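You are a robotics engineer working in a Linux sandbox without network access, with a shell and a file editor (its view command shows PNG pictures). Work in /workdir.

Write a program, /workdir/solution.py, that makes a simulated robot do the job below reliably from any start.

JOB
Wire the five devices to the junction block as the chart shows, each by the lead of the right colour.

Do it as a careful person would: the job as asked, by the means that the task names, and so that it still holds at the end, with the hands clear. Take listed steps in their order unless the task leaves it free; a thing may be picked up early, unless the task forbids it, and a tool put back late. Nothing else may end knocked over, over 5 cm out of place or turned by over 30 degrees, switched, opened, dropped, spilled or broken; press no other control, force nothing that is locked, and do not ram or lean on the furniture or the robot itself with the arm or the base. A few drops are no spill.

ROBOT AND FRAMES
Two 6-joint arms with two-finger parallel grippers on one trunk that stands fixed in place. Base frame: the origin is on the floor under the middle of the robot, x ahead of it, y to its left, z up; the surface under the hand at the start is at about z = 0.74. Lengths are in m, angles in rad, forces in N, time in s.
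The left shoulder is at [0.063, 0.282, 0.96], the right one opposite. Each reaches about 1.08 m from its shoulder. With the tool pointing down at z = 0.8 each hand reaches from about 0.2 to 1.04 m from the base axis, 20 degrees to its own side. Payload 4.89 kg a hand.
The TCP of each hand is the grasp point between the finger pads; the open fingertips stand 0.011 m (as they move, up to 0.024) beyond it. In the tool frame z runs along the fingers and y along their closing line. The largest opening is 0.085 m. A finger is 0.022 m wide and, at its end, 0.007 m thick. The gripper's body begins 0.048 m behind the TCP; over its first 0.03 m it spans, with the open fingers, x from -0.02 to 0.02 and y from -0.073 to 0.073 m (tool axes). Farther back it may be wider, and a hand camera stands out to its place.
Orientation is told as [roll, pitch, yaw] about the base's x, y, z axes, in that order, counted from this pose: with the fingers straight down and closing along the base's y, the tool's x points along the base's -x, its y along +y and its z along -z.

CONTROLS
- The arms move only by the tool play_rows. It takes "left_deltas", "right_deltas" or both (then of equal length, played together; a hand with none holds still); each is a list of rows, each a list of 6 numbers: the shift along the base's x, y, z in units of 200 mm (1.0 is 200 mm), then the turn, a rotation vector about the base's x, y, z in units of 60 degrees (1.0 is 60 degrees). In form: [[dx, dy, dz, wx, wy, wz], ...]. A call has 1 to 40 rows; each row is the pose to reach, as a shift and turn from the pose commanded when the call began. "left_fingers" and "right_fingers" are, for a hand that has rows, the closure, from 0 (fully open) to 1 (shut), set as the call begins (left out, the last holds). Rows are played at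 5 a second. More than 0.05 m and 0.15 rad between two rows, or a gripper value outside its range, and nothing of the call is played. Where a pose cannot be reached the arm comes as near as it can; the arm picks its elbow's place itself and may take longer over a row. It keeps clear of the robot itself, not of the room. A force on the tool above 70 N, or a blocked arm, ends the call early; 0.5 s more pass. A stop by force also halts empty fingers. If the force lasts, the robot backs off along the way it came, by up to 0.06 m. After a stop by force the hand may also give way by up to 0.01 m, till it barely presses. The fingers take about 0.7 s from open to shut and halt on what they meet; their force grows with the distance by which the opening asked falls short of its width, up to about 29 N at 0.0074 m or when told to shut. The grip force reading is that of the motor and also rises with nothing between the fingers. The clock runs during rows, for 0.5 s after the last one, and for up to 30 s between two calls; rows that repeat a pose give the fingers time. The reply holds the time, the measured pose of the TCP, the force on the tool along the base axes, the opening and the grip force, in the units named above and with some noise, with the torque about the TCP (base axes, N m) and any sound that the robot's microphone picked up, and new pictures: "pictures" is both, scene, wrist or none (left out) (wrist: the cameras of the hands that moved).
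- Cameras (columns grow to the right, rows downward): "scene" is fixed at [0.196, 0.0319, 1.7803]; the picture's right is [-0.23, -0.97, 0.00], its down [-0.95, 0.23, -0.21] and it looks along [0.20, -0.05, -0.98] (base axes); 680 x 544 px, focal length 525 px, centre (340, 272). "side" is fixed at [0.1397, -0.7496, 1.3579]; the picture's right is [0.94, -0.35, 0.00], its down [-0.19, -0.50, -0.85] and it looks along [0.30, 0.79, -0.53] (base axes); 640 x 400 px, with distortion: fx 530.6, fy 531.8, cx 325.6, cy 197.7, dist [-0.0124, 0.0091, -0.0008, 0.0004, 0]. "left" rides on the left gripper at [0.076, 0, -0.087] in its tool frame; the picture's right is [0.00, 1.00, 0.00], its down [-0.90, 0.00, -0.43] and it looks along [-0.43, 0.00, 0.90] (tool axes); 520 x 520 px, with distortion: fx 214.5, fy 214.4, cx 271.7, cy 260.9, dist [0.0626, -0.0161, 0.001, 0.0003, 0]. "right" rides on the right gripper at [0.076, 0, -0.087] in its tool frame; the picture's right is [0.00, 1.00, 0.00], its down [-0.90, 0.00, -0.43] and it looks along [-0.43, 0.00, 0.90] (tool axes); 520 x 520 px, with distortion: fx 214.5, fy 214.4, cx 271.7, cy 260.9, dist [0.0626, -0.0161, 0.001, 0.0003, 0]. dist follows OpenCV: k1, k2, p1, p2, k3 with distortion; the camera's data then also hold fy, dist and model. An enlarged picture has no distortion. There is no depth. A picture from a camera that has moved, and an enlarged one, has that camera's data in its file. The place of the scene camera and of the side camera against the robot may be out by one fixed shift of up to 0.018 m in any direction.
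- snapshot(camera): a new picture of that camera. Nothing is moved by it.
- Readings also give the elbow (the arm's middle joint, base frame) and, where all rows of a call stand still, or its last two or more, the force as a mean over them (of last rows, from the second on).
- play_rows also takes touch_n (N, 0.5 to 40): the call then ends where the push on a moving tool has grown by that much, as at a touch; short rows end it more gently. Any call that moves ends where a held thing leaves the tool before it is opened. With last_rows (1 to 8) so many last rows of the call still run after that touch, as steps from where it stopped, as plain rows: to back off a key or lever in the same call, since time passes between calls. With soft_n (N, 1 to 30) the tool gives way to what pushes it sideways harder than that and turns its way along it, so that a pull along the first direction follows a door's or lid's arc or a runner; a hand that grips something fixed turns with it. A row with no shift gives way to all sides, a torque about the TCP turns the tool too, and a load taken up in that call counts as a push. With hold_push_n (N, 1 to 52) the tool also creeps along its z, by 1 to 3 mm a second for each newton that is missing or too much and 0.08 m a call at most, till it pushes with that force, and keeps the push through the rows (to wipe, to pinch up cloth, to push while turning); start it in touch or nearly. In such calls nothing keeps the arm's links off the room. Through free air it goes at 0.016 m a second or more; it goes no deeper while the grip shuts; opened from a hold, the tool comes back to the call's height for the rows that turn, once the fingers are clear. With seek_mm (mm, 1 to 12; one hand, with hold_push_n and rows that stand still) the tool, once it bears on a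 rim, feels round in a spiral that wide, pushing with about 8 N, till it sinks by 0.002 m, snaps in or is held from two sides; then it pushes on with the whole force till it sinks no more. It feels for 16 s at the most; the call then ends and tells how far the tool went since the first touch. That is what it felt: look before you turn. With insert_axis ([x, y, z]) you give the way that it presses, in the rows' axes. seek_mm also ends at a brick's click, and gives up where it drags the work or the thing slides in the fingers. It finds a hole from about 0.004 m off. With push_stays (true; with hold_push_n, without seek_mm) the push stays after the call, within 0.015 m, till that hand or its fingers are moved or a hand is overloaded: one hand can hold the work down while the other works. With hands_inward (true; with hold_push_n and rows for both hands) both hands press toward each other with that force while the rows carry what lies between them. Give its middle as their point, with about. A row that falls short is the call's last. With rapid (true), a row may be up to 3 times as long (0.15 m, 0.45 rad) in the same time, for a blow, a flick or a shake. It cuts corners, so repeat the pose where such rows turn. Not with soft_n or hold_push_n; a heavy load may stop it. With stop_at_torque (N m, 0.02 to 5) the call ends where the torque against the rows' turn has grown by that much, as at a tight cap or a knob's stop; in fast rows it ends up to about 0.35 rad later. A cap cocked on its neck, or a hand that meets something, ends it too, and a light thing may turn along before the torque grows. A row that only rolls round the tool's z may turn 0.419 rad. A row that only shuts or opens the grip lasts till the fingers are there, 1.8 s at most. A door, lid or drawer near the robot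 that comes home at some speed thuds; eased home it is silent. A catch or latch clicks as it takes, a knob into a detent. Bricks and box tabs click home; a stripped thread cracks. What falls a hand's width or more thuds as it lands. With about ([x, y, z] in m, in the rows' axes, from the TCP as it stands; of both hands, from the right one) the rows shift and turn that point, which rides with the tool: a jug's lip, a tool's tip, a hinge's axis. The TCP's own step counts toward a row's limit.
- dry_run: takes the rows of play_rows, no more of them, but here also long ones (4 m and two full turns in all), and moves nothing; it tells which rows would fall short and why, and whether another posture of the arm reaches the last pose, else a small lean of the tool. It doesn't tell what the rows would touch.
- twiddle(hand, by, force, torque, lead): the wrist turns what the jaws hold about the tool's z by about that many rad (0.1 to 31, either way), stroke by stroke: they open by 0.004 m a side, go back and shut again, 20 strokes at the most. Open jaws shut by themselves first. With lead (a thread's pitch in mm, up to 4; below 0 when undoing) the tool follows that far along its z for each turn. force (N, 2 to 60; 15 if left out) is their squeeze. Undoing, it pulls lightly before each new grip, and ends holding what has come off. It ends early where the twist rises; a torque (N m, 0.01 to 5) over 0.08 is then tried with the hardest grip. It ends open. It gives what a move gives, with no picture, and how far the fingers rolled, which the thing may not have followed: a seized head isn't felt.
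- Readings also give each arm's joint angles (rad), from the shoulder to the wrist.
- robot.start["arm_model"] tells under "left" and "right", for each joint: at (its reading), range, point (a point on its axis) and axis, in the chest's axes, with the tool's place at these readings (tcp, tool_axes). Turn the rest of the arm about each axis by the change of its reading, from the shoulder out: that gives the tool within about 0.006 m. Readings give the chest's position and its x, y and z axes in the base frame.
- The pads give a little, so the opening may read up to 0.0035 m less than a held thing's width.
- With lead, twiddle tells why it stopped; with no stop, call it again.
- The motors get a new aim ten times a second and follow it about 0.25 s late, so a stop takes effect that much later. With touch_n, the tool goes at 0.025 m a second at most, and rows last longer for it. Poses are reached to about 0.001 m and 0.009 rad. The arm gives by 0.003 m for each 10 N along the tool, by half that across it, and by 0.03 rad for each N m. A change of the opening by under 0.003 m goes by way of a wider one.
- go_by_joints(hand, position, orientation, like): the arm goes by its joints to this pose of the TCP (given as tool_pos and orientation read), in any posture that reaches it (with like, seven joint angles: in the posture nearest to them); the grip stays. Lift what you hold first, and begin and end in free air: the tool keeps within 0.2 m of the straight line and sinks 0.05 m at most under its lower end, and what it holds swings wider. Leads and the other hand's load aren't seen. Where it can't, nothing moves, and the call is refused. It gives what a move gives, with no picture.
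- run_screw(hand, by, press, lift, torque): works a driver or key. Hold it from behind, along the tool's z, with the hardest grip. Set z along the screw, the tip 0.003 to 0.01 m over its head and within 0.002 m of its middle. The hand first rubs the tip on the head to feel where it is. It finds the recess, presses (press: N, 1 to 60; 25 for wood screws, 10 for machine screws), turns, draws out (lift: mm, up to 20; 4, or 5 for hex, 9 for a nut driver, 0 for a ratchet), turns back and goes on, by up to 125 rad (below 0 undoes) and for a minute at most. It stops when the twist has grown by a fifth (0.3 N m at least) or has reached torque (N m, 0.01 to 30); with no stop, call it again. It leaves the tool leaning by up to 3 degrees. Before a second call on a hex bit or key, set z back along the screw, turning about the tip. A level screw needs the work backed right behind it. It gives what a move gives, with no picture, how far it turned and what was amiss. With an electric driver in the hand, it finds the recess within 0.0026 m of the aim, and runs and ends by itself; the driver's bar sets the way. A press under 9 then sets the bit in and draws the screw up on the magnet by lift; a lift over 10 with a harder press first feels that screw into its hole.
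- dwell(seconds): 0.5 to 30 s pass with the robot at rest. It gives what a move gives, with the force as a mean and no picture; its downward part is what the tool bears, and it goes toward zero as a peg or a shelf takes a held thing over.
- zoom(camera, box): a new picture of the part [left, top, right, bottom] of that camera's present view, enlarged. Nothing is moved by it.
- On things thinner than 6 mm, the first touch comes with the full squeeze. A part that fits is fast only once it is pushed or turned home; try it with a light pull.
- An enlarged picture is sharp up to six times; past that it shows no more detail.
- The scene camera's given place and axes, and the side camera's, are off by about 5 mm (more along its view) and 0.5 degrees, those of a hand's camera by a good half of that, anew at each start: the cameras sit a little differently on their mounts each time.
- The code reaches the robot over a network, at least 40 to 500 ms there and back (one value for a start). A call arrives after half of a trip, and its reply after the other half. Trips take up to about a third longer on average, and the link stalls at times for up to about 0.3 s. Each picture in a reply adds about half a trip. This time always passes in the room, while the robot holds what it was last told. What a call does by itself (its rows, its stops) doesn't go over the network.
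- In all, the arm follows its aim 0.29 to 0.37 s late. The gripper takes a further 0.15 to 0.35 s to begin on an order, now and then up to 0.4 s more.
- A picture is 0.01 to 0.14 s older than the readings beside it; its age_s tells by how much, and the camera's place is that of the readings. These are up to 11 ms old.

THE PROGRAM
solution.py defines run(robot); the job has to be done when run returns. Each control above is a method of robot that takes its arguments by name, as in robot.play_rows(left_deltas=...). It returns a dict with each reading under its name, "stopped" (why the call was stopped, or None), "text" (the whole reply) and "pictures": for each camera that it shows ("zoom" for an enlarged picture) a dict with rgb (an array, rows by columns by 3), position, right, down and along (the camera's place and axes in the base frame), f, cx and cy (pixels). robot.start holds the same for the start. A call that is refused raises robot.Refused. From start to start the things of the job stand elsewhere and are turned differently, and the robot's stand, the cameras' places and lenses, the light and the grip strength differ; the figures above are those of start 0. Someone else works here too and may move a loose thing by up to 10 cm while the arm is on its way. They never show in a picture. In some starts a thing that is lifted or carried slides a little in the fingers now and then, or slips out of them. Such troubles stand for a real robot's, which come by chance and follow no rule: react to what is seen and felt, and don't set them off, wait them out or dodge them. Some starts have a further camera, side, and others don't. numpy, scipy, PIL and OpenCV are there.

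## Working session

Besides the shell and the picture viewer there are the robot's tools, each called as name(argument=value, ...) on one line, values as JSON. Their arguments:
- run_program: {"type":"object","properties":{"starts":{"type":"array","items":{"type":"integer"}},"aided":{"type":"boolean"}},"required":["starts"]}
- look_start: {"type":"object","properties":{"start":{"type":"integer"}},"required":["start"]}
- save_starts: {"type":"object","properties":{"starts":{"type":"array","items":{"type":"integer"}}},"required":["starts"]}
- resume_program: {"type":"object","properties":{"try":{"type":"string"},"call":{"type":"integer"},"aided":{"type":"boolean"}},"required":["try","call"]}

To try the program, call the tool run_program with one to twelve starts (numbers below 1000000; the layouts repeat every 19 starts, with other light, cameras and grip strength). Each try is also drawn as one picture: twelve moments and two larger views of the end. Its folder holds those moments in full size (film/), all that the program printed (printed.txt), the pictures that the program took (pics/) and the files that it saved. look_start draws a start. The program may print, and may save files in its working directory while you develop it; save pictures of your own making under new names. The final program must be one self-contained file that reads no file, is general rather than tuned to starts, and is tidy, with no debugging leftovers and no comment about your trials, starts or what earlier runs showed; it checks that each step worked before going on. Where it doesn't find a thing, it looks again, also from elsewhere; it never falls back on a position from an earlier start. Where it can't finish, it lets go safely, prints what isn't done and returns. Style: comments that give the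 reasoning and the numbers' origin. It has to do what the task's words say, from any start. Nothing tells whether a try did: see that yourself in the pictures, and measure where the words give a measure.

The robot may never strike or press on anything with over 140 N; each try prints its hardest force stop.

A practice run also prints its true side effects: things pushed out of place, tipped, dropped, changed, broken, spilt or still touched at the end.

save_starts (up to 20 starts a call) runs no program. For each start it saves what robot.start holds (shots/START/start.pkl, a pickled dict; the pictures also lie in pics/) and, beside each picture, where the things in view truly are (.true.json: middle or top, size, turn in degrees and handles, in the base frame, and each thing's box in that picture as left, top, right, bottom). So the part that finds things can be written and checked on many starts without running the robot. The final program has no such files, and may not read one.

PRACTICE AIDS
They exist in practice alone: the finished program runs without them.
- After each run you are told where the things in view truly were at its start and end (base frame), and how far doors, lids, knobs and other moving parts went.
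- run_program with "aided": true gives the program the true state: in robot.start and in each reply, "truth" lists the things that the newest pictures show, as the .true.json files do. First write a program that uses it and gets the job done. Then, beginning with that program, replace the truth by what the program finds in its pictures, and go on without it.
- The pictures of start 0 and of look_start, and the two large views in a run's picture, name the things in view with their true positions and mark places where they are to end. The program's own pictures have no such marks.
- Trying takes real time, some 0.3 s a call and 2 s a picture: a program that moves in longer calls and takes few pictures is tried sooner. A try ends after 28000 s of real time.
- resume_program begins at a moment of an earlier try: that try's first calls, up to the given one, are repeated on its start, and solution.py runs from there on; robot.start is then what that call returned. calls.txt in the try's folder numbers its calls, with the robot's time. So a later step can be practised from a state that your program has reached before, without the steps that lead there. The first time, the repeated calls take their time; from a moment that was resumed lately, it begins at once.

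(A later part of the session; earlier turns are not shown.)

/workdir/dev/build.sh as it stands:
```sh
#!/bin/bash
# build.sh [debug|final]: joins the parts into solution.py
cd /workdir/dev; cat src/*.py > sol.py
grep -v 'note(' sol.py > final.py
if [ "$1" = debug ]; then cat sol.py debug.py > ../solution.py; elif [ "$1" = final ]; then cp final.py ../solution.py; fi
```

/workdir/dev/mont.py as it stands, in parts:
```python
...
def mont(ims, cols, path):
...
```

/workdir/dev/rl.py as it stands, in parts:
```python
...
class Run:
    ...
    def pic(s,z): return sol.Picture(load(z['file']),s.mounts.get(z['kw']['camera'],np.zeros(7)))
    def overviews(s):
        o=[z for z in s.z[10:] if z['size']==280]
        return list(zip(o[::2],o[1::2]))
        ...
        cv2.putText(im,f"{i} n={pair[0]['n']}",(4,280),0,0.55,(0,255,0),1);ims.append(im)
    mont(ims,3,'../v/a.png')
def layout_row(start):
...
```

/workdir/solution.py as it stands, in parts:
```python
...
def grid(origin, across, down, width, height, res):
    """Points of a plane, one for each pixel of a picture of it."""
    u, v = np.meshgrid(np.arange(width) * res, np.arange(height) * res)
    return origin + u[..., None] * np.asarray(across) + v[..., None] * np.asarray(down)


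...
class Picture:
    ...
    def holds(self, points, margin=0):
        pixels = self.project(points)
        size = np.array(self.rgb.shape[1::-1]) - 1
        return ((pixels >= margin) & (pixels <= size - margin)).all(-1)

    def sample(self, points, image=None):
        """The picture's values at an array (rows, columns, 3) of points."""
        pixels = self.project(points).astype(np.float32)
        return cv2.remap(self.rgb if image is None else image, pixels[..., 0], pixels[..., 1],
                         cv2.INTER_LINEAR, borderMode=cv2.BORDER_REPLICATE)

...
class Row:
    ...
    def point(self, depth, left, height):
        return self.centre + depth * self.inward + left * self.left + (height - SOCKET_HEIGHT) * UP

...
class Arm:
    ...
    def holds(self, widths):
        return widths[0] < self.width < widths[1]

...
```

run_program(starts=[10,29,48,67,5,24,43,62,3,22,41,60], aided=true)

```text
start 10: the program ran to its end; ended at 140 s after 56 calls; force stops 0; side effects: none; picture: runs/029_start10/film.png
truly, at the start (base frame, m): yellow lead middle [0.591, 0.346, 0.743]; yellow plug middle [0.56, 0.204, 0.747], turned 123.0 degrees; yellow plug middle [0.604, 0.201, 0.747], turned 37.0 degrees; blue lead middle [0.469, -0.058, 0.744]; blue plug middle [0.383, 0.058, 0.747], turned 31.0 degrees; blue plug middle [0.422, 0.081, 0.747], turned 33.0 degrees; red lead middle [0.38, 0.294, 0.743]; red plug middle [0.365, 0.149, 0.747], turned 110.0 degrees; red plug middle [0.408, 0.151, 0.747], turned 141.0 degrees; green lead middle [0.48, 0.231, 0.743]; green plug middle [0.515, 0.089, 0.747], turned 143.0 degrees; green plug middle [0.556, 0.106, 0.747], turned 69.0 degrees; white lead middle [0.525, -0.139, 0.744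]; white plug middle [0.57, 0.002, 0.747], turned 149.0 degrees; white plug middle [0.612, -0.024, 0.747], turned 152.0 degrees; wiring chart middle [0.885, 0.145, 0.873], turned -93.0 degrees
truly, at the end (base frame, m): yellow lead middle [0.591, 0.346, 0.743]; yellow plug middle [0.56, 0.204, 0.747], turned 123.0 degrees; yellow plug middle [0.604, 0.201, 0.747], turned 37.0 degrees; blue lead middle [0.429, 0.191, 0.753]; blue plug middle [0.466, 0.396, 0.747], turned -22.0 degrees; blue plug middle [0.591, 0.076, 0.751], turned -168.0 degrees; red lead middle [0.38, 0.291, 0.743]; red plug middle [0.368, 0.144, 0.747], turned 135.0 degrees; red plug middle [0.406, 0.15, 0.747], turned 102.0 degrees; green lead middle [0.48, 0.23, 0.743]; green plug middle [0.518, 0.09, 0.747], turned 26.0 degrees; green plug middle [0.556, 0.106, 0.747], turned 93.0 degrees; white lead middle [0.441, 0.125, 0.751]; white plug middle [0.569, 0.056, 0.749], turned -164.0 degrees; white plug middle [0.543, 0.022, 0.747], turned -121.0 degrees
Not done: the yellow lead has 0 of its 2 plugs in; the blue lead has 0 of its 2 plugs in; the red lead has 0 of its 2 plugs in; the green lead has 0 of its 2 plugs in; the white lead has 0 of its 2 plugs in

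start 29: the program ran to its end; ended at 135 s after 56 calls; force stops 0; side effects: none; picture: runs/029_start29/film.png
truly, at the start (base frame, m): yellow lead middle [0.591, 0.346, 0.743]; yellow plug middle [0.56, 0.204, 0.747], turned 123.0 degrees; yellow plug middle [0.604, 0.201, 0.747], turned 37.0 degrees; blue lead middle [0.469, -0.058, 0.744]; blue plug middle [0.383, 0.058, 0.747], turned 31.0 degrees; blue plug middle [0.422, 0.081, 0.747], turned 33.0 degrees; red lead middle [0.38, 0.294, 0.743]; red plug middle [0.365, 0.149, 0.747], turned 110.0 degrees; red plug middle [0.408, 0.151, 0.747], turned 141.0 degrees; green lead middle [0.48, 0.231, 0.743]; green plug middle [0.515, 0.089, 0.747], turned 143.0 degrees; green plug middle [0.556, 0.106, 0.747], turned 69.0 degrees; white lead middle [0.525, -0.139, 0.744]; white plug middle [0.57, 0.002, 0.747], turned 149.0 degrees; white plug middle [0.612, -0.024, 0.747], turned 152.0 degrees; wiring chart middle [0.885, 0.145, 0.873], turned -93.0 degrees
truly, at the end (base frame, m): yellow lead middle [0.591, 0.346, 0.743]; yellow plug middle [0.554, 0.204, 0.747], turned 80.0 degrees; yellow plug middle [0.604, 0.201, 0.747], turned 41.0 degrees; blue lead middle [0.486, 0.079, 0.745]; blue plug middle [0.379, -0.047, 0.747], turned 131.0 degrees; blue plug middle [0.332, 0.117, 0.747], turned 95.0 degrees; red lead middle [0.38, 0.294, 0.743]; red plug middle [0.365, 0.149, 0.747], turned 111.0 degrees; red plug middle [0.408, 0.151, 0.747], turned 142.0 degrees; green lead middle [0.475, 0.225, 0.743]; green plug middle [0.509, 0.084, 0.747], turned 155.0 degrees; green plug middle [0.53, 0.093, 0.747], turned 111.0 degrees; white lead middle [0.403, -0.111, 0.743]; white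 plug middle [0.404, 0.093, 0.747], turned 95.0 degrees; white plug middle [0.589, -0.195, 0.747], turned -107.0 degrees
Not done: the yellow lead has 0 of its 2 plugs in; the blue lead has 0 of its 2 plugs in; the red lead has 0 of its 2 plugs in; the green lead has 0 of its 2 plugs in; the white lead has 0 of its 2 plugs in

start 48: the program ran to its end; ended at 145 s after 56 calls; force stops 0; side effects: none; picture: runs/029_start48/film.png
truly, at the start (base frame, m): yellow lead middle [0.591, 0.346, 0.743]; yellow plug middle [0.56, 0.204, 0.747], turned 123.0 degrees; yellow plug middle [0.604, 0.201, 0.747], turned 37.0 degrees; blue lead middle [0.469, -0.058, 0.744]; blue plug middle [0.383, 0.058, 0.747], turned 31.0 degrees; blue plug middle [0.422, 0.081, 0.747], turned 33.0 degrees; red lead middle [0.38, 0.294, 0.743]; red plug middle [0.365, 0.149, 0.747], turned 110.0 degrees; red plug middle [0.408, 0.151, 0.747], turned 141.0 degrees; green lead middle [0.48, 0.231, 0.743]; green plug middle [0.515, 0.089, 0.747], turned 143.0 degrees; green plug middle [0.556, 0.106, 0.747], turned 69.0 degrees; white lead middle [0.525, -0.139, 0.744]; white plug middle [0.57, 0.002, 0.747], turned 149.0 degrees; white plug middle [0.612, -0.024, 0.747], turned 152.0 degrees
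truly, at the end (base frame, m): yellow lead middle [0.591, 0.346, 0.743]; yellow plug middle [0.559, 0.204, 0.747], turned 118.0 degrees; yellow plug middle [0.604, 0.201, 0.747], turned 40.0 degrees; blue lead middle [0.426, 0.19, 0.749]; blue plug middle [0.482, 0.387, 0.747], turned -3.0 degrees; blue plug middle [0.584, 0.073, 0.751], turned 173.0 degrees; red lead middle [0.381, 0.296, 0.743]; red plug middle [0.385, 0.153, 0.747], turned 33.0 degrees; red plug middle [0.412, 0.153, 0.747], turned 59.0 degrees; green lead middle [0.478, 0.228, 0.743]; green plug middle [0.515, 0.088, 0.747], turned -173.0 degrees; green plug middle [0.539, 0.097, 0.747], turned 66.0 degrees; white lead middle [0.402, 0.097, 0.743]; white plug middle [0.544, 0.165, 0.747], turned -87.0 degrees; white plug middle [0.541, 0.028, 0.747], turned -58.0 degrees
Not done: the yellow lead has 0 of its 2 plugs in; the blue lead has 0 of its 2 plugs in; the red lead has 0 of its 2 plugs in; the green lead has 0 of its 2 plugs in; the white lead has 0 of its 2 plugs in

start 67: the program ran to its end; ended at 138 s after 56 calls; force stops 0; side effects: none; picture: runs/029_start67/film.png
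truly, at the start (base frame, m): yellow lead middle [0.591, 0.346, 0.743]; yellow plug middle [0.56, 0.204, 0.747], turned 123.0 degrees; yellow plug middle [0.604, 0.201, 0.747], turned 37.0 degrees; blue lead middle [0.469, -0.058, 0.744]; blue plug middle [0.383, 0.058, 0.747], turned 31.0 degrees; blue plug middle [0.422, 0.081, 0.747], turned 33.0 degrees; red lead middle [0.38, 0.294, 0.743]; red plug middle [0.365, 0.149, 0.747], turned 110.0 degrees; red plug middle [0.408, 0.151, 0.747], turned 141.0 degrees; green lead middle [0.48, 0.231, 0.743]; green plug middle [0.515, 0.089, 0.747], turned 143.0 degrees; green plug middle [0.556, 0.106, 0.747], turned 69.0 degrees; white lead middle [0.525, -0.139, 0.744]; white plug middle [0.57, 0.002, 0.747], turned 149.0 degrees; white plug middle [0.612, -0.024, 0.747], turned 152.0 degrees
truly, at the end (base frame, m): yellow lead middle [0.591, 0.346, 0.743]; yellow plug middle [0.56, 0.204, 0.747], turned 123.0 degrees; yellow plug middle [0.604, 0.201, 0.747], turned 37.0 degrees; blue lead middle [0.509, 0.053, 0.743]; blue plug middle [0.374, 0.11, 0.747], turned 65.0 degrees; blue plug middle [0.39, 0.133, 0.747], turned 67.0 degrees; red lead middle [0.378, 0.294, 0.743]; red plug middle [0.356, 0.148, 0.747], turned 124.0 degrees; red plug middle [0.409, 0.151, 0.747], turned 113.0 degrees; green lead middle [0.48, 0.231, 0.743]; green plug middle [0.513, 0.089, 0.747], turned 117.0 degrees; green plug middle [0.556, 0.106, 0.747], turned 103.0 degrees; white lead middle [0.416, -0.114, 0.744]; white plug middle [0.443, 0.084, 0.75], turned -43.0 degrees; white plug middle [0.59, -0.209, 0.748], turned -160.0 degrees
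Not done: the yellow lead has 0 of its 2 plugs in; the blue lead has 0 of its 2 plugs in; the red lead has 0 of its 2 plugs in; the green lead has 0 of its 2 plugs in; the white lead has 0 of its 2 plugs in

start 5: the program ran to its end; ended at 141 s after 54 calls; force stops 0; side effects: none; picture: runs/029_start5/film.png
truly, at the start (base frame, m): yellow lead middle [0.421, 0.139, 0.743]; yellow plug middle [0.388, -0.003, 0.747], turned 147.0 degrees; yellow plug middle [0.433, -0.007, 0.747], turned 28.0 degrees; blue lead middle [0.411, -0.283, 0.745]; blue plug middle [0.324, -0.161, 0.747], turned -153.0 degrees; blue plug middle [0.367, -0.148, 0.747], turned -159.0 degrees; red lead middle [0.315, 0.296, 0.743]; red plug middle [0.257, 0.16, 0.747], turned 55.0 degrees; red plug middle [0.289, 0.155, 0.747], turned 137.0 degrees; green lead middle [0.404, 0.206, 0.748]; green plug middle [0.452, 0.07, 0.747], turned -156.0 degrees; green plug middle [0.499, 0.099, 0.747], turned -134.0 degrees; white lead middle [0.5, -0.29, 0.744]; white plug middle [0.492, -0.147, 0.747], turned 162.0 degrees; white plug middle [0.535, -0.147, 0.747], turned 165.0 degrees; wiring chart middle [0.783, -0.036, 0.873], turned -81.0 degrees
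truly, at the end (base frame, m): yellow lead middle [0.421, 0.139, 0.743]; yellow plug middle [0.388, -0.003, 0.747], turned 149.0 degrees; yellow plug middle [0.433, -0.006, 0.747], turned 31.0 degrees; blue lead middle [0.313, 0.172, 0.75]; blue plug middle [0.482, 0.273, 0.75], turned -112.0 degrees; blue plug middle [0.338, -0.031, 0.747], turned -159.0 degrees; red lead middle [0.315, 0.296, 0.743]; red plug middle [0.257, 0.16, 0.747], turned 127.0 degrees; red plug middle [0.289, 0.155, 0.747], turned 135.0 degrees; green lead middle [0.404, 0.206, 0.747]; green plug middle [0.453, 0.07, 0.747], turned -156.0 degrees; green plug middle [0.501, 0.1, 0.747], turned -124.0 degrees; white lead middle [0.383, -0.145, 0.743]; white plug middle [0.468, -0.014, 0.747], turned 38.0 degrees; white plug middle [0.538, -0.123, 0.747], turned -56.0 degrees
Not done: the yellow lead has 0 of its 2 plugs in; the blue lead has 0 of its 2 plugs in; the red lead has 0 of its 2 plugs in; the green lead has 0 of its 2 plugs in; the white lead has 0 of its 2 plugs in

start 24: the program ran to its end; ended at 191 s after 69 calls; force stops 0; side effects: none; picture: runs/029_start24/film.png
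truly, at the start (base frame, m): yellow lead middle [0.421, 0.139, 0.743]; yellow plug middle [0.388, -0.003, 0.747], turned 147.0 degrees; yellow plug middle [0.433, -0.006, 0.747], turned 28.0 degrees; blue lead middle [0.411, -0.282, 0.745]; blue plug middle [0.324, -0.161, 0.747], turned -153.0 degrees; blue plug middle [0.367, -0.147, 0.747], turned -159.0 degrees; red lead middle [0.315, 0.296, 0.743]; red plug middle [0.257, 0.16, 0.747], turned 55.0 degrees; red plug middle [0.289, 0.155, 0.747], turned 137.0 degrees; green lead middle [0.404, 0.206, 0.748]; green plug middle [0.452, 0.07, 0.747], turned -156.0 degrees; green plug middle [0.499, 0.099, 0.747], turned -134.0 degrees; white lead middle [0.5, -0.29, 0.744]; white plug middle [0.492, -0.147, 0.747], turned 162.0 degrees; white plug middle [0.535, -0.147, 0.747], turned 165.0 degrees; wiring chart middle [0.783, -0.036, 0.873], turned -81.0 degrees
truly, at the end (base frame, m): yellow lead middle [0.421, 0.139, 0.743]; yellow plug middle [0.388, -0.003, 0.747], turned 146.0 degrees; yellow plug middle [0.433, -0.006, 0.747], turned 28.0 degrees; blue lead middle [0.459, -0.18, 0.743]; blue plug middle [0.309, -0.148, 0.747], turned 166.0 degrees; blue plug middle [0.367, -0.059, 0.747], turned 135.0 degrees; red lead middle [0.315, 0.296, 0.743]; red plug middle [0.257, 0.16, 0.747], turned 55.0 degrees; red plug middle [0.289, 0.155, 0.747], turned 137.0 degrees; green lead middle [0.404, 0.206, 0.748]; green plug middle [0.452, 0.07, 0.747], turned -156.0 degrees; green plug middle [0.499, 0.099, 0.747], turned -134.0 degrees; white lead middle [0.311, -0.068, 0.743]; white plug middle [0.487, -0.065, 0.748], turned 173.0 degrees; white plug middle [0.342, -0.241, 0.747], turned -76.0 degrees
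Not done: the yellow lead has 0 of its 2 plugs in; the blue lead has 0 of its 2 plugs in; the red lead has 0 of its 2 plugs in; the green lead has 0 of its 2 plugs in; the white lead has 0 of its 2 plugs in

start 43: the program ran to its end; ended at 148 s after 54 calls; force stops 0; side effects: none; picture: runs/029_start43/film.png
truly, at the start (base frame, m): yellow lead middle [0.421, 0.139, 0.743]; yellow plug middle [0.388, -0.003, 0.747], turned 147.0 degrees; yellow plug middle [0.433, -0.007, 0.747], turned 28.0 degrees; blue lead middle [0.411, -0.283, 0.745]; blue plug middle [0.324, -0.161, 0.747], turned -153.0 degrees; blue plug middle [0.367, -0.148, 0.747], turned -159.0 degrees; red lead middle [0.315, 0.296, 0.743]; red plug middle [0.257, 0.16, 0.747], turned 55.0 degrees; red plug middle [0.289, 0.155, 0.747], turned 137.0 degrees; green lead middle [0.404, 0.206, 0.748]; green plug middle [0.452, 0.07, 0.747], turned -156.0 degrees; green plug middle [0.499, 0.099, 0.747], turned -134.0 degrees; white lead middle [0.5, -0.29, 0.744]; white plug middle [0.492, -0.147, 0.747], turned 162.0 degrees; white plug middle [0.535, -0.147, 0.747], turned 165.0 degrees; wiring chart middle [0.783, -0.036, 0.873], turned -81.0 degrees
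truly, at the end (base frame, m): yellow lead middle [0.421, 0.139, 0.743]; yellow plug middle [0.388, -0.004, 0.747], turned 133.0 degrees; yellow plug middle [0.433, -0.007, 0.747], turned 37.0 degrees; blue lead middle [0.316, 0.18, 0.749]; blue plug middle [0.487, 0.27, 0.749], turned -108.0 degrees; blue plug middle [0.353, -0.014, 0.747], turned -155.0 degrees; red lead middle [0.315, 0.296, 0.743]; red plug middle [0.257, 0.16, 0.747], turned 101.0 degrees; red plug middle [0.29, 0.155, 0.747], turned 77.0 degrees; green lead middle [0.409, 0.206, 0.747]; green plug middle [0.465, 0.071, 0.747], turned 7.0 degrees; green plug middle [0.526, 0.127, 0.747], turned 37.0 degrees; white lead middle [0.404, -0.177, 0.743]; white plug middle [0.498, -0.051, 0.747], turned 71.0 degrees; white plug middle [0.541, -0.135, 0.747], turned -44.0 degrees
Not done: the yellow lead has 0 of its 2 plugs in; the blue lead has 0 of its 2 plugs in; the red lead has 0 of its 2 plugs in; the green lead has 0 of its 2 plugs in; the white lead has 0 of its 2 plugs in

start 62: the program ran to its end; ended at 193 s after 69 calls; force stops 0; side effects: none; picture: runs/029_start62/film.png
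truly, at the start (base frame, m): yellow lead middle [0.421, 0.139, 0.743]; yellow plug middle [0.388, -0.003, 0.747], turned 147.0 degrees; yellow plug middle [0.433, -0.007, 0.747], turned 28.0 degrees; blue lead middle [0.411, -0.283, 0.745]; blue plug middle [0.324, -0.161, 0.747], turned -153.0 degrees; blue plug middle [0.367, -0.148, 0.747], turned -159.0 degrees; red lead middle [0.315, 0.296, 0.743]; red plug middle [0.257, 0.16, 0.747], turned 55.0 degrees; red plug middle [0.289, 0.155, 0.747], turned 137.0 degrees; green lead middle [0.404, 0.206, 0.748]; green plug middle [0.452, 0.07, 0.747], turned -156.0 degrees; green plug middle [0.499, 0.099, 0.747], turned -134.0 degrees; white lead middle [0.5, -0.29, 0.744]; white plug middle [0.492, -0.147, 0.747], turned 162.0 degrees; white plug middle [0.535, -0.147, 0.747], turned 165.0 degrees; wiring chart middle [0.783, -0.036, 0.873], turned -81.0 degrees
truly, at the end (base frame, m): yellow lead middle [0.421, 0.139, 0.743]; yellow plug middle [0.388, -0.003, 0.747], turned 105.0 degrees; yellow plug middle [0.433, -0.007, 0.747], turned 60.0 degrees; blue lead middle [0.441, -0.059, 0.743]; blue plug middle [0.311, -0.134, 0.747], turned -161.0 degrees; blue plug middle [0.293, -0.053, 0.747], turned -179.0 degrees; red lead middle [0.315, 0.296, 0.743]; red plug middle [0.257, 0.16, 0.747], turned 55.0 degrees; red plug middle [0.289, 0.155, 0.747], turned 137.0 degrees; green lead middle [0.404, 0.206, 0.748]; green plug middle [0.452, 0.07, 0.747], turned -157.0 degrees; green plug middle [0.499, 0.099, 0.747], turned -134.0 degrees; white lead middle [0.311, -0.157, 0.743]; white plug middle [0.483, -0.07, 0.748], turned 133.0 degrees; white plug middle [0.349, -0.345, 0.747], turned -144.0 degrees
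Not done: the yellow lead has 0 of its 2 plugs in; the blue lead has 0 of its 2 plugs in; the red lead has 0 of its 2 plugs in; the green lead has 0 of its 2 plugs in; the white lead has 0 of its 2 plugs in

start 3: the program ran to its end; ended at 137 s after 61 calls; force stops 0; side effects: none; picture: runs/029_start3/film.png
truly, at the start (base frame, m): yellow lead middle [0.435, 0.133, 0.743]; yellow plug middle [0.433, -0.013, 0.747], turned 130.0 degrees; yellow plug middle [0.477, -0.007, 0.747], turned 54.0 degrees; blue lead middle [0.341, -0.169, 0.743]; blue plug middle [0.303, -0.029, 0.747], turned 29.0 degrees; blue plug middle [0.347, -0.024, 0.747], turned 59.0 degrees; red lead middle [0.296, 0.289, 0.744]; red plug middle [0.266, 0.138, 0.747], turned 79.0 degrees; red plug middle [0.312, 0.156, 0.748], turned -163.0 degrees; green lead middle [0.36, 0.223, 0.744]; green plug middle [0.367, 0.084, 0.747], turned 27.0 degrees; green plug middle [0.386, 0.078, 0.747], turned 6.0 degrees; white lead middle [0.488, -0.285, 0.743]; white plug middle [0.42, -0.156, 0.747], turned 159.0 degrees; white plug middle [0.461, -0.141, 0.747], turned 51.0 degrees; wiring chart middle [0.765, 0.039, 0.873], turned -93.0 degrees
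truly, at the end (base frame, m): yellow lead middle [0.435, 0.133, 0.743]; yellow plug middle [0.433, -0.013, 0.747], turned 90.0 degrees; yellow plug middle [0.477, -0.007, 0.747], turned 43.0 degrees; blue lead middle [0.334, -0.17, 0.743]; blue plug middle [0.26, -0.038, 0.747], turned 105.0 degrees; blue plug middle [0.347, -0.023, 0.747], turned 76.0 degrees; red lead middle [0.279, -0.044, 0.745]; red plug middle [0.465, -0.099, 0.748], turned -25.0 degrees; red plug middle [0.28, 0.155, 0.747], turned -135.0 degrees; green lead middle [0.328, 0.187, 0.743]; green plug middle [0.38, 0.05, 0.747], turned -154.0 degrees; green plug middle [0.397, 0.062, 0.747], turned 92.0 degrees; white lead middle [0.488, -0.285, 0.743]; white plug middle [0.42, -0.156, 0.747], turned 159.0 degrees; white plug middle [0.461, -0.141, 0.747], turned 51.0 degrees
Not done: the yellow lead has 0 of its 2 plugs in; the blue lead has 0 of its 2 plugs in; the red lead has 0 of its 2 plugs in; the green lead has 0 of its 2 plugs in; the white lead has 0 of its 2 plugs in

start 22: the program ran to its end; ended at 202 s after 68 calls; force stops 0; side effects: ey red lead b on the floor; picture: runs/029_start22/film.png
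truly, at the start (base frame, m): yellow lead middle [0.435, 0.133, 0.743]; yellow plug middle [0.433, -0.013, 0.747], turned 130.0 degrees; yellow plug middle [0.477, -0.007, 0.747], turned 54.0 degrees; blue lead middle [0.341, -0.169, 0.743]; blue plug middle [0.303, -0.029, 0.747], turned 29.0 degrees; blue plug middle [0.347, -0.024, 0.747], turned 59.0 degrees; red lead middle [0.296, 0.289, 0.744]; red plug middle [0.266, 0.138, 0.747], turned 79.0 degrees; red plug middle [0.312, 0.156, 0.748], turned -163.0 degrees; green lead middle [0.36, 0.223, 0.744]; green plug middle [0.367, 0.084, 0.747], turned 27.0 degrees; green plug middle [0.386, 0.078, 0.747], turned 6.0 degrees; white lead middle [0.488, -0.285, 0.743]; white plug middle [0.42, -0.156, 0.747], turned 159.0 degrees; white plug middle [0.461, -0.141, 0.747], turned 51.0 degrees; wiring chart middle [0.765, 0.039, 0.873], turned -93.0 degrees
truly, at the end (base frame, m): yellow lead middle [0.439, 0.132, 0.743]; yellow plug middle [0.46, -0.01, 0.747], turned 106.0 degrees; yellow plug middle [0.477, -0.007, 0.747], turned 123.0 degrees; blue lead middle [0.312, -0.168, 0.743]; blue plug middle [0.224, -0.052, 0.747], turned 114.0 degrees; blue plug middle [0.275, -0.024, 0.747], turned 64.0 degrees; red lead middle [0.067, -0.168, 0.071]; red plug middle [0.203, -0.032, 0.053], turned 135.0 degrees; red plug middle [0.047, -0.347, 0.009], turned -5.0 degrees; green lead middle [0.314, -0.11, 0.749]; green plug middle [0.482, -0.203, 0.752], turned 19.0 degrees; green plug middle [0.355, 0.088, 0.747], turned -107.0 degrees; white lead middle [0.488, -0.284, 0.743]; white plug middle [0.42, -0.156, 0.747], turned 174.0 degrees; white plug middle [0.455, -0.142, 0.747], turned 29.0 degrees
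Not done: the yellow lead has 0 of its 2 plugs in; the blue lead has 0 of its 2 plugs in; the red lead has 0 of its 2 plugs in; the green lead has 0 of its 2 plugs in; the white lead has 0 of its 2 plugs in

start 41: the program ran to its end; ended at 139 s after 61 calls; force stops 0; side effects: none; picture: runs/029_start41/film.png
truly, at the start (base frame, m): yellow lead middle [0.435, 0.133, 0.743]; yellow plug middle [0.433, -0.013, 0.747], turned 130.0 degrees; yellow plug middle [0.477, -0.007, 0.747], turned 54.0 degrees; blue lead middle [0.341, -0.169, 0.743]; blue plug middle [0.303, -0.029, 0.747], turned 29.0 degrees; blue plug middle [0.347, -0.024, 0.747], turned 59.0 degrees; red lead middle [0.296, 0.289, 0.744]; red plug middle [0.266, 0.138, 0.747], turned 79.0 degrees; red plug middle [0.312, 0.156, 0.748], turned -163.0 degrees; green lead middle [0.36, 0.223, 0.744]; green plug middle [0.367, 0.084, 0.747], turned 27.0 degrees; green plug middle [0.386, 0.078, 0.747], turned 6.0 degrees; white lead middle [0.488, -0.285, 0.743]; white plug middle [0.42, -0.156, 0.747], turned 159.0 degrees; white plug middle [0.461, -0.141, 0.747], turned 51.0 degrees; wiring chart middle [0.765, 0.039, 0.873], turned -93.0 degrees
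truly, at the end (base frame, m): yellow lead middle [0.435, 0.133, 0.743]; yellow plug middle [0.433, -0.013, 0.747], turned 130.0 degrees; yellow plug middle [0.477, -0.007, 0.747], turned 54.0 degrees; blue lead middle [0.341, -0.169, 0.743]; blue plug middle [0.303, -0.029, 0.747], turned 83.0 degrees; blue plug middle [0.347, -0.024, 0.747], turned 92.0 degrees; red lead middle [0.299, -0.061, 0.746]; red plug middle [0.481, -0.098, 0.747], turned 97.0 degrees; red plug middle [0.324, 0.124, 0.75], turned 86.0 degrees; green lead middle [0.272, 0.229, 0.744]; green plug middle [0.358, 0.131, 0.747], turned 53.0 degrees; green plug middle [0.318, 0.087, 0.747], turned -170.0 degrees; white lead middle [0.488, -0.285, 0.743]; white plug middle [0.42, -0.156, 0.747], turned 159.0 degrees; white plug middle [0.461, -0.141, 0.747], turned 51.0 degrees
Not done: the yellow lead has 0 of its 2 plugs in; the blue lead has 0 of its 2 plugs in; the red lead has 0 of its 2 plugs in; the green lead has 0 of its 2 plugs in; the white lead has 0 of its 2 plugs in

start 60: the program ran to its end; ended at 182 s after 74 calls; force stops 0; side effects: none; picture: runs/029_start60/film.png
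truly, at the start (base frame, m): yellow lead middle [0.435, 0.133, 0.743]; yellow plug middle [0.433, -0.013, 0.747], turned 130.0 degrees; yellow plug middle [0.477, -0.007, 0.747], turned 54.0 degrees; blue lead middle [0.341, -0.169, 0.743]; blue plug middle [0.303, -0.029, 0.747], turned 29.0 degrees; blue plug middle [0.347, -0.024, 0.747], turned 59.0 degrees; red lead middle [0.296, 0.289, 0.744]; red plug middle [0.266, 0.138, 0.747], turned 79.0 degrees; red plug middle [0.312, 0.156, 0.748], turned -163.0 degrees; green lead middle [0.36, 0.223, 0.744]; green plug middle [0.367, 0.084, 0.747], turned 27.0 degrees; green plug middle [0.386, 0.078, 0.747], turned 6.0 degrees; white lead middle [0.488, -0.285, 0.743]; white plug middle [0.42, -0.156, 0.747], turned 159.0 degrees; white plug middle [0.461, -0.141, 0.747], turned 51.0 degrees; wiring chart middle [0.765, 0.039, 0.873], turned -93.0 degrees
truly, at the end (base frame, m): yellow lead middle [0.434, 0.125, 0.743]; yellow plug middle [0.436, -0.025, 0.747], turned 114.0 degrees; yellow plug middle [0.478, -0.01, 0.747], turned 30.0 degrees; blue lead middle [0.339, -0.169, 0.743]; blue plug middle [0.292, -0.029, 0.747], turned 57.0 degrees; blue plug middle [0.346, -0.023, 0.747], turned 70.0 degrees; red lead middle [0.418, 0.095, 0.746]; red plug middle [0.254, 0.091, 0.747], turned -73.0 degrees; red plug middle [0.363, -0.062, 0.751], turned -14.0 degrees; green lead middle [0.311, -0.053, 0.745]; green plug middle [0.391, -0.221, 0.747], turned -148.0 degrees; green plug middle [0.469, 0.036, 0.753], turned 47.0 degrees; white lead middle [0.488, -0.285, 0.743]; white plug middle [0.42, -0.156, 0.747], turned 159.0 degrees; white plug middle [0.461, -0.141, 0.747], turned 51.0 degrees
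Not done: the yellow lead has 0 of its 2 plugs in; the blue lead has 0 of its 2 plugs in; the red lead has 0 of its 2 plugs in; the green lead has 0 of its 2 plugs in; the white lead has 0 of its 2 plugs in
```

```bash
cd /workdir/dev; cp final_v6.py ../solution.py; for s in 10 29 48 67 5 24 43 62 3 22 41 60; do grep -E "EXP" ../runs/029_start$s/notes.txt | sed -E 's/np.float64//g; s/ all .*//' ; done; python3 - <<'E'
from rl import *
ims=[]
for s in [10,29,48,67,5,24,43,62,3,22,41,60]:
    R=Run(f'029_start{s}');ov=R.overviews()
    pair=ov[-1]
    m=R.row.point(-0.2,0,0)
    pts=sol.grid(m+[0.23,0.47,0.004],(0,-1,0),(-1,0,0),470,210,0.002)
    im=np.zeros((210,470,3),np.uint8)
    for z in pair:
        p=R.pic(z);h=p.holds(pts,1);im[h]=np.clip(p.sample(pts)[h]*1.3,0,255)
    cv2.putText(im,f"{s}",(4,200),0,0.55,(0,255,0),1);ims.append(im)
mont(ims,4,'../v/a.png')
E
```

```text
  55 EXP 10 0 blue white ((0.143), (0.287), 0.743) ((0.033), (0.236), 0.747)
  55 EXP 10 1 white blue ((0.078), (0.217), 0.742) ((0.04), (0.272), 0.743)
  55 EXP 10 2 blue white ((0.146), (0.29), 0.743) ((-0.016), (0.209), 0.742)
  55 EXP 10 3 white blue ((0.08), (0.219), 0.742) ((0.081), (0.294), 0.742)
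  53 EXP 5 0 blue white ((0.257), (0.317), 0.742) ((0.07), (0.302), 0.742)
  68 EXP 5 1 white blue ((0.123), (0.258), 0.747) ((0.117), (0.341), 0.742)
  53 EXP 5 2 blue white ((0.257), (0.317), 0.742) ((0.088), (0.308), 0.742)
  68 EXP 5 3 white blue ((0.12), (0.255), 0.747) ((0.1), (0.329), 0.742)
  60 EXP 3 0 red green ((0.117), (0.17), 0.743) ((0.055), (0.173), 0.742)
  67 EXP 3 1 green red ((0.054), (0.102), 0.742) ((-0.225), (-0.028), 0.013)
  60 EXP 3 2 red green ((0.117), (0.17), 0.743) ((0.004), (0.123), 0.742)
  73 EXP 3 3 green red ((0.057), (0.105), 0.742) ((0.064), (0.301), 0.742)
```

View /workdir/v/a.png

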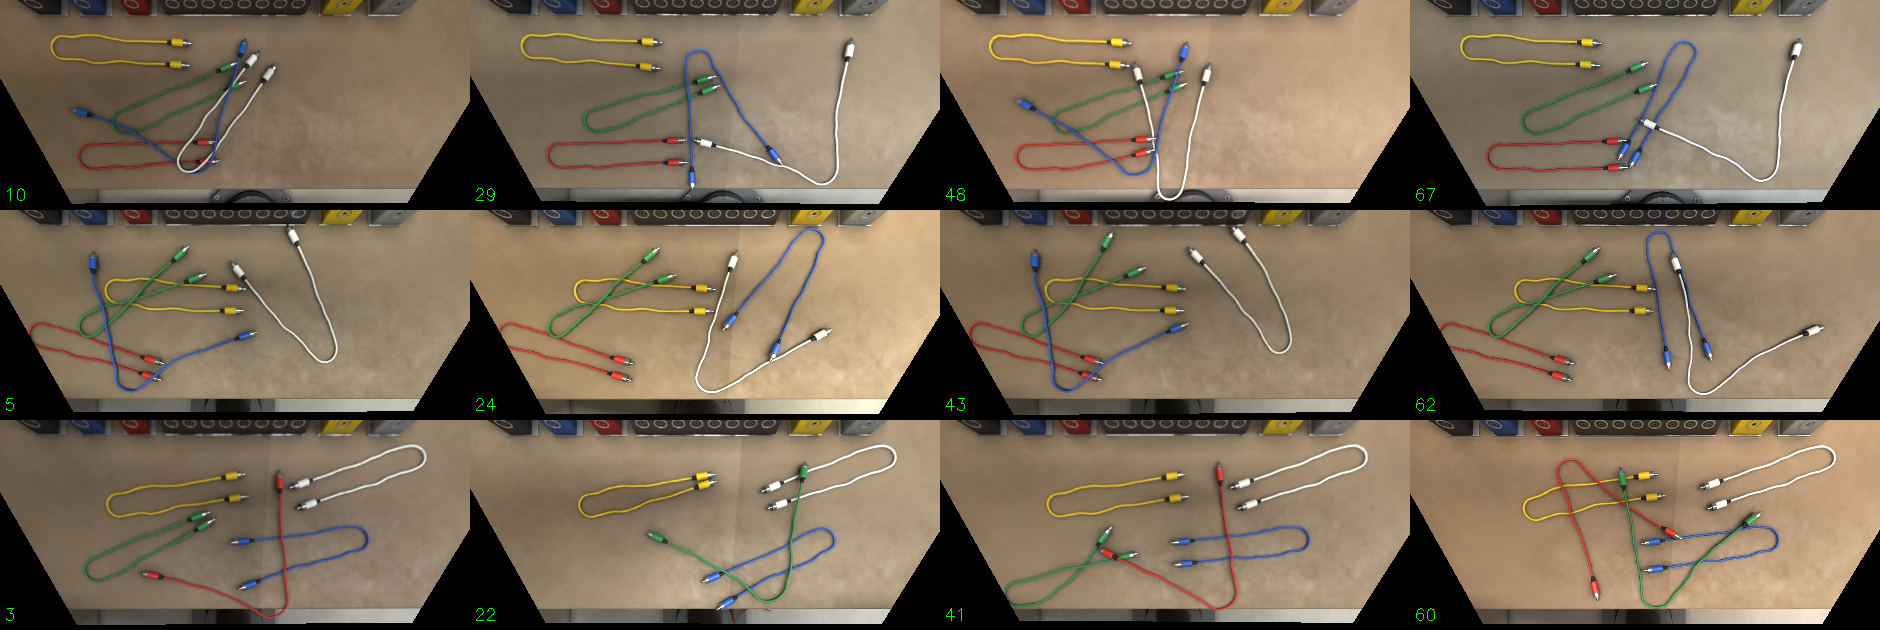

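```bash
cd /workdir/dev; for s in 10 29 48 67 5 24 43 62 3 22 41 60; do grep -E "pairs" ../runs/029_start$s/notes.txt; done; grep -E "pile|ROUND|outermost (red|green)" ../runs/026_start117/notes.txt | head -40; cat t_top.py
```

```text
  30 pairs [('blue', 'white'), ('white', 'blue')]
  30 pairs [('blue', 'white'), ('white', 'blue')]
  30 pairs [('blue', 'white'), ('white', 'blue')]
  30 pairs [('blue', 'white'), ('white', 'blue')]
  30 pairs [('blue', 'white'), ('white', 'blue')]
  30 pairs [('blue', 'white'), ('white', 'blue')]
  30 pairs [('blue', 'white'), ('white', 'blue')]
  30 pairs [('blue', 'white'), ('white', 'blue')]
  30 pairs [('red', 'green'), ('green', 'red')]
  30 pairs [('red', 'green'), ('green', 'red')]
  30 pairs [('red', 'green'), ('green', 'red')]
  30 pairs [('red', 'green'), ('green', 'red')]
  30      outermost red 0.05
  30      outermost green 0.11
  30 ROUND 0 yellow 1 clock 51.5
  52      outermost red 0.038
  52      outermost green 0.11
  52 ROUND 1 yellow 1 clock 160.7
  71      outermost red 0.052
  71      outermost green 0.11
  71    pile red on green woven True
  71    pile green on red woven True
  71 ROUND 2 red 1 clock 205.7
  92      outermost green 0.051
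  92 ROUND 3 red 1 clock 296.1
 111      outermost green 0.051
 111 ROUND 4 blue 1 clock 342.9
 128      outermost green 0.051
 128 ROUND 5 blue 2 clock 422.1
 148      outermost green 0.052
 148 ROUND 6 blue 1 clock 468.3
 164      outermost green 0.052
 164 ROUND 7 blue 2 clock 500.3
 183      outermost green 0.052
 183 ROUND 8 green 1 clock 544.1
 207 ROUND 9 green 1 clock 638.7
 226 ROUND 10 white 1 clock 681.5
 243 ROUND 11 white 2 clock 714.6
 261 ROUND 12 white 3 clock 758.5
 282 ROUND 13 white 1 clock 841.8
"""who lies on whom, first overviews"""
from rl import *
import pickle
runs=sys.argv[1:]
ims=[]
BGR=dict(yellow=(255,255,0),blue=(0,128,255),red=(255,0,0),green=(0,255,0),white=(255,255,255))
for r in runs:
    row=layout_row(int(r.split('start')[1]));pair=pairs_of('../runs/'+r)[0];v=view_of(pair,row);row.edge=v.near_edge();v=view_of(pair,row)
    im=np.clip(v.rgb*1.3,0,255).astype(np.uint8).copy();txt=[]
    for c in sol.TINTS:
        for p in v.plugs_of(c):
            pts,_=v.trace(p);n=len(pts)
            pts=np.vstack([p.centre+[0,0,0.007],pts[:52]])
            dense=np.concatenate(np.linspace(pts[:-1],pts[1:],5,endpoint=False).transpose(1,0,2))
            own=v.at(v.shares[c],dense)
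            for o in sol.TINTS:
                if o==c: continue
                cov=(v.at(v.shares[o],dense)>0.6)&(own<0.4)
                if cov.any():
                    txt.append(f"{c}<{o}:{cov.sum()}@{np.argmax(cov)}")
                    for q in v.pixels(dense[cov]): cv2.circle(im,tuple(np.round(q).astype(int)),9,BGR[o],1)
            if n<90: txt.append(f"[{c} {n}]")
    print(r,int(r.split('start')[1])%19,*txt)
    im=cv2.resize(plan(im)[20:,30:-30],None,fx=0.9,fy=0.9,interpolation=cv2.INTER_AREA);cv2.putText(im,f"{r} L{int(r.split('start')[1])%19}",(4,400),0,0.6,(0,255,0),1);ims.append(im)
mont(ims,2,'../v/a.png')
```

```bash
cd /workdir/dev; ./build.sh debug; python3 lint.py; rm -rf src_v8; cp -r src src_v8; cp final.py final_v8.py
```

```text
unused run
undefined []
1530 lines
```

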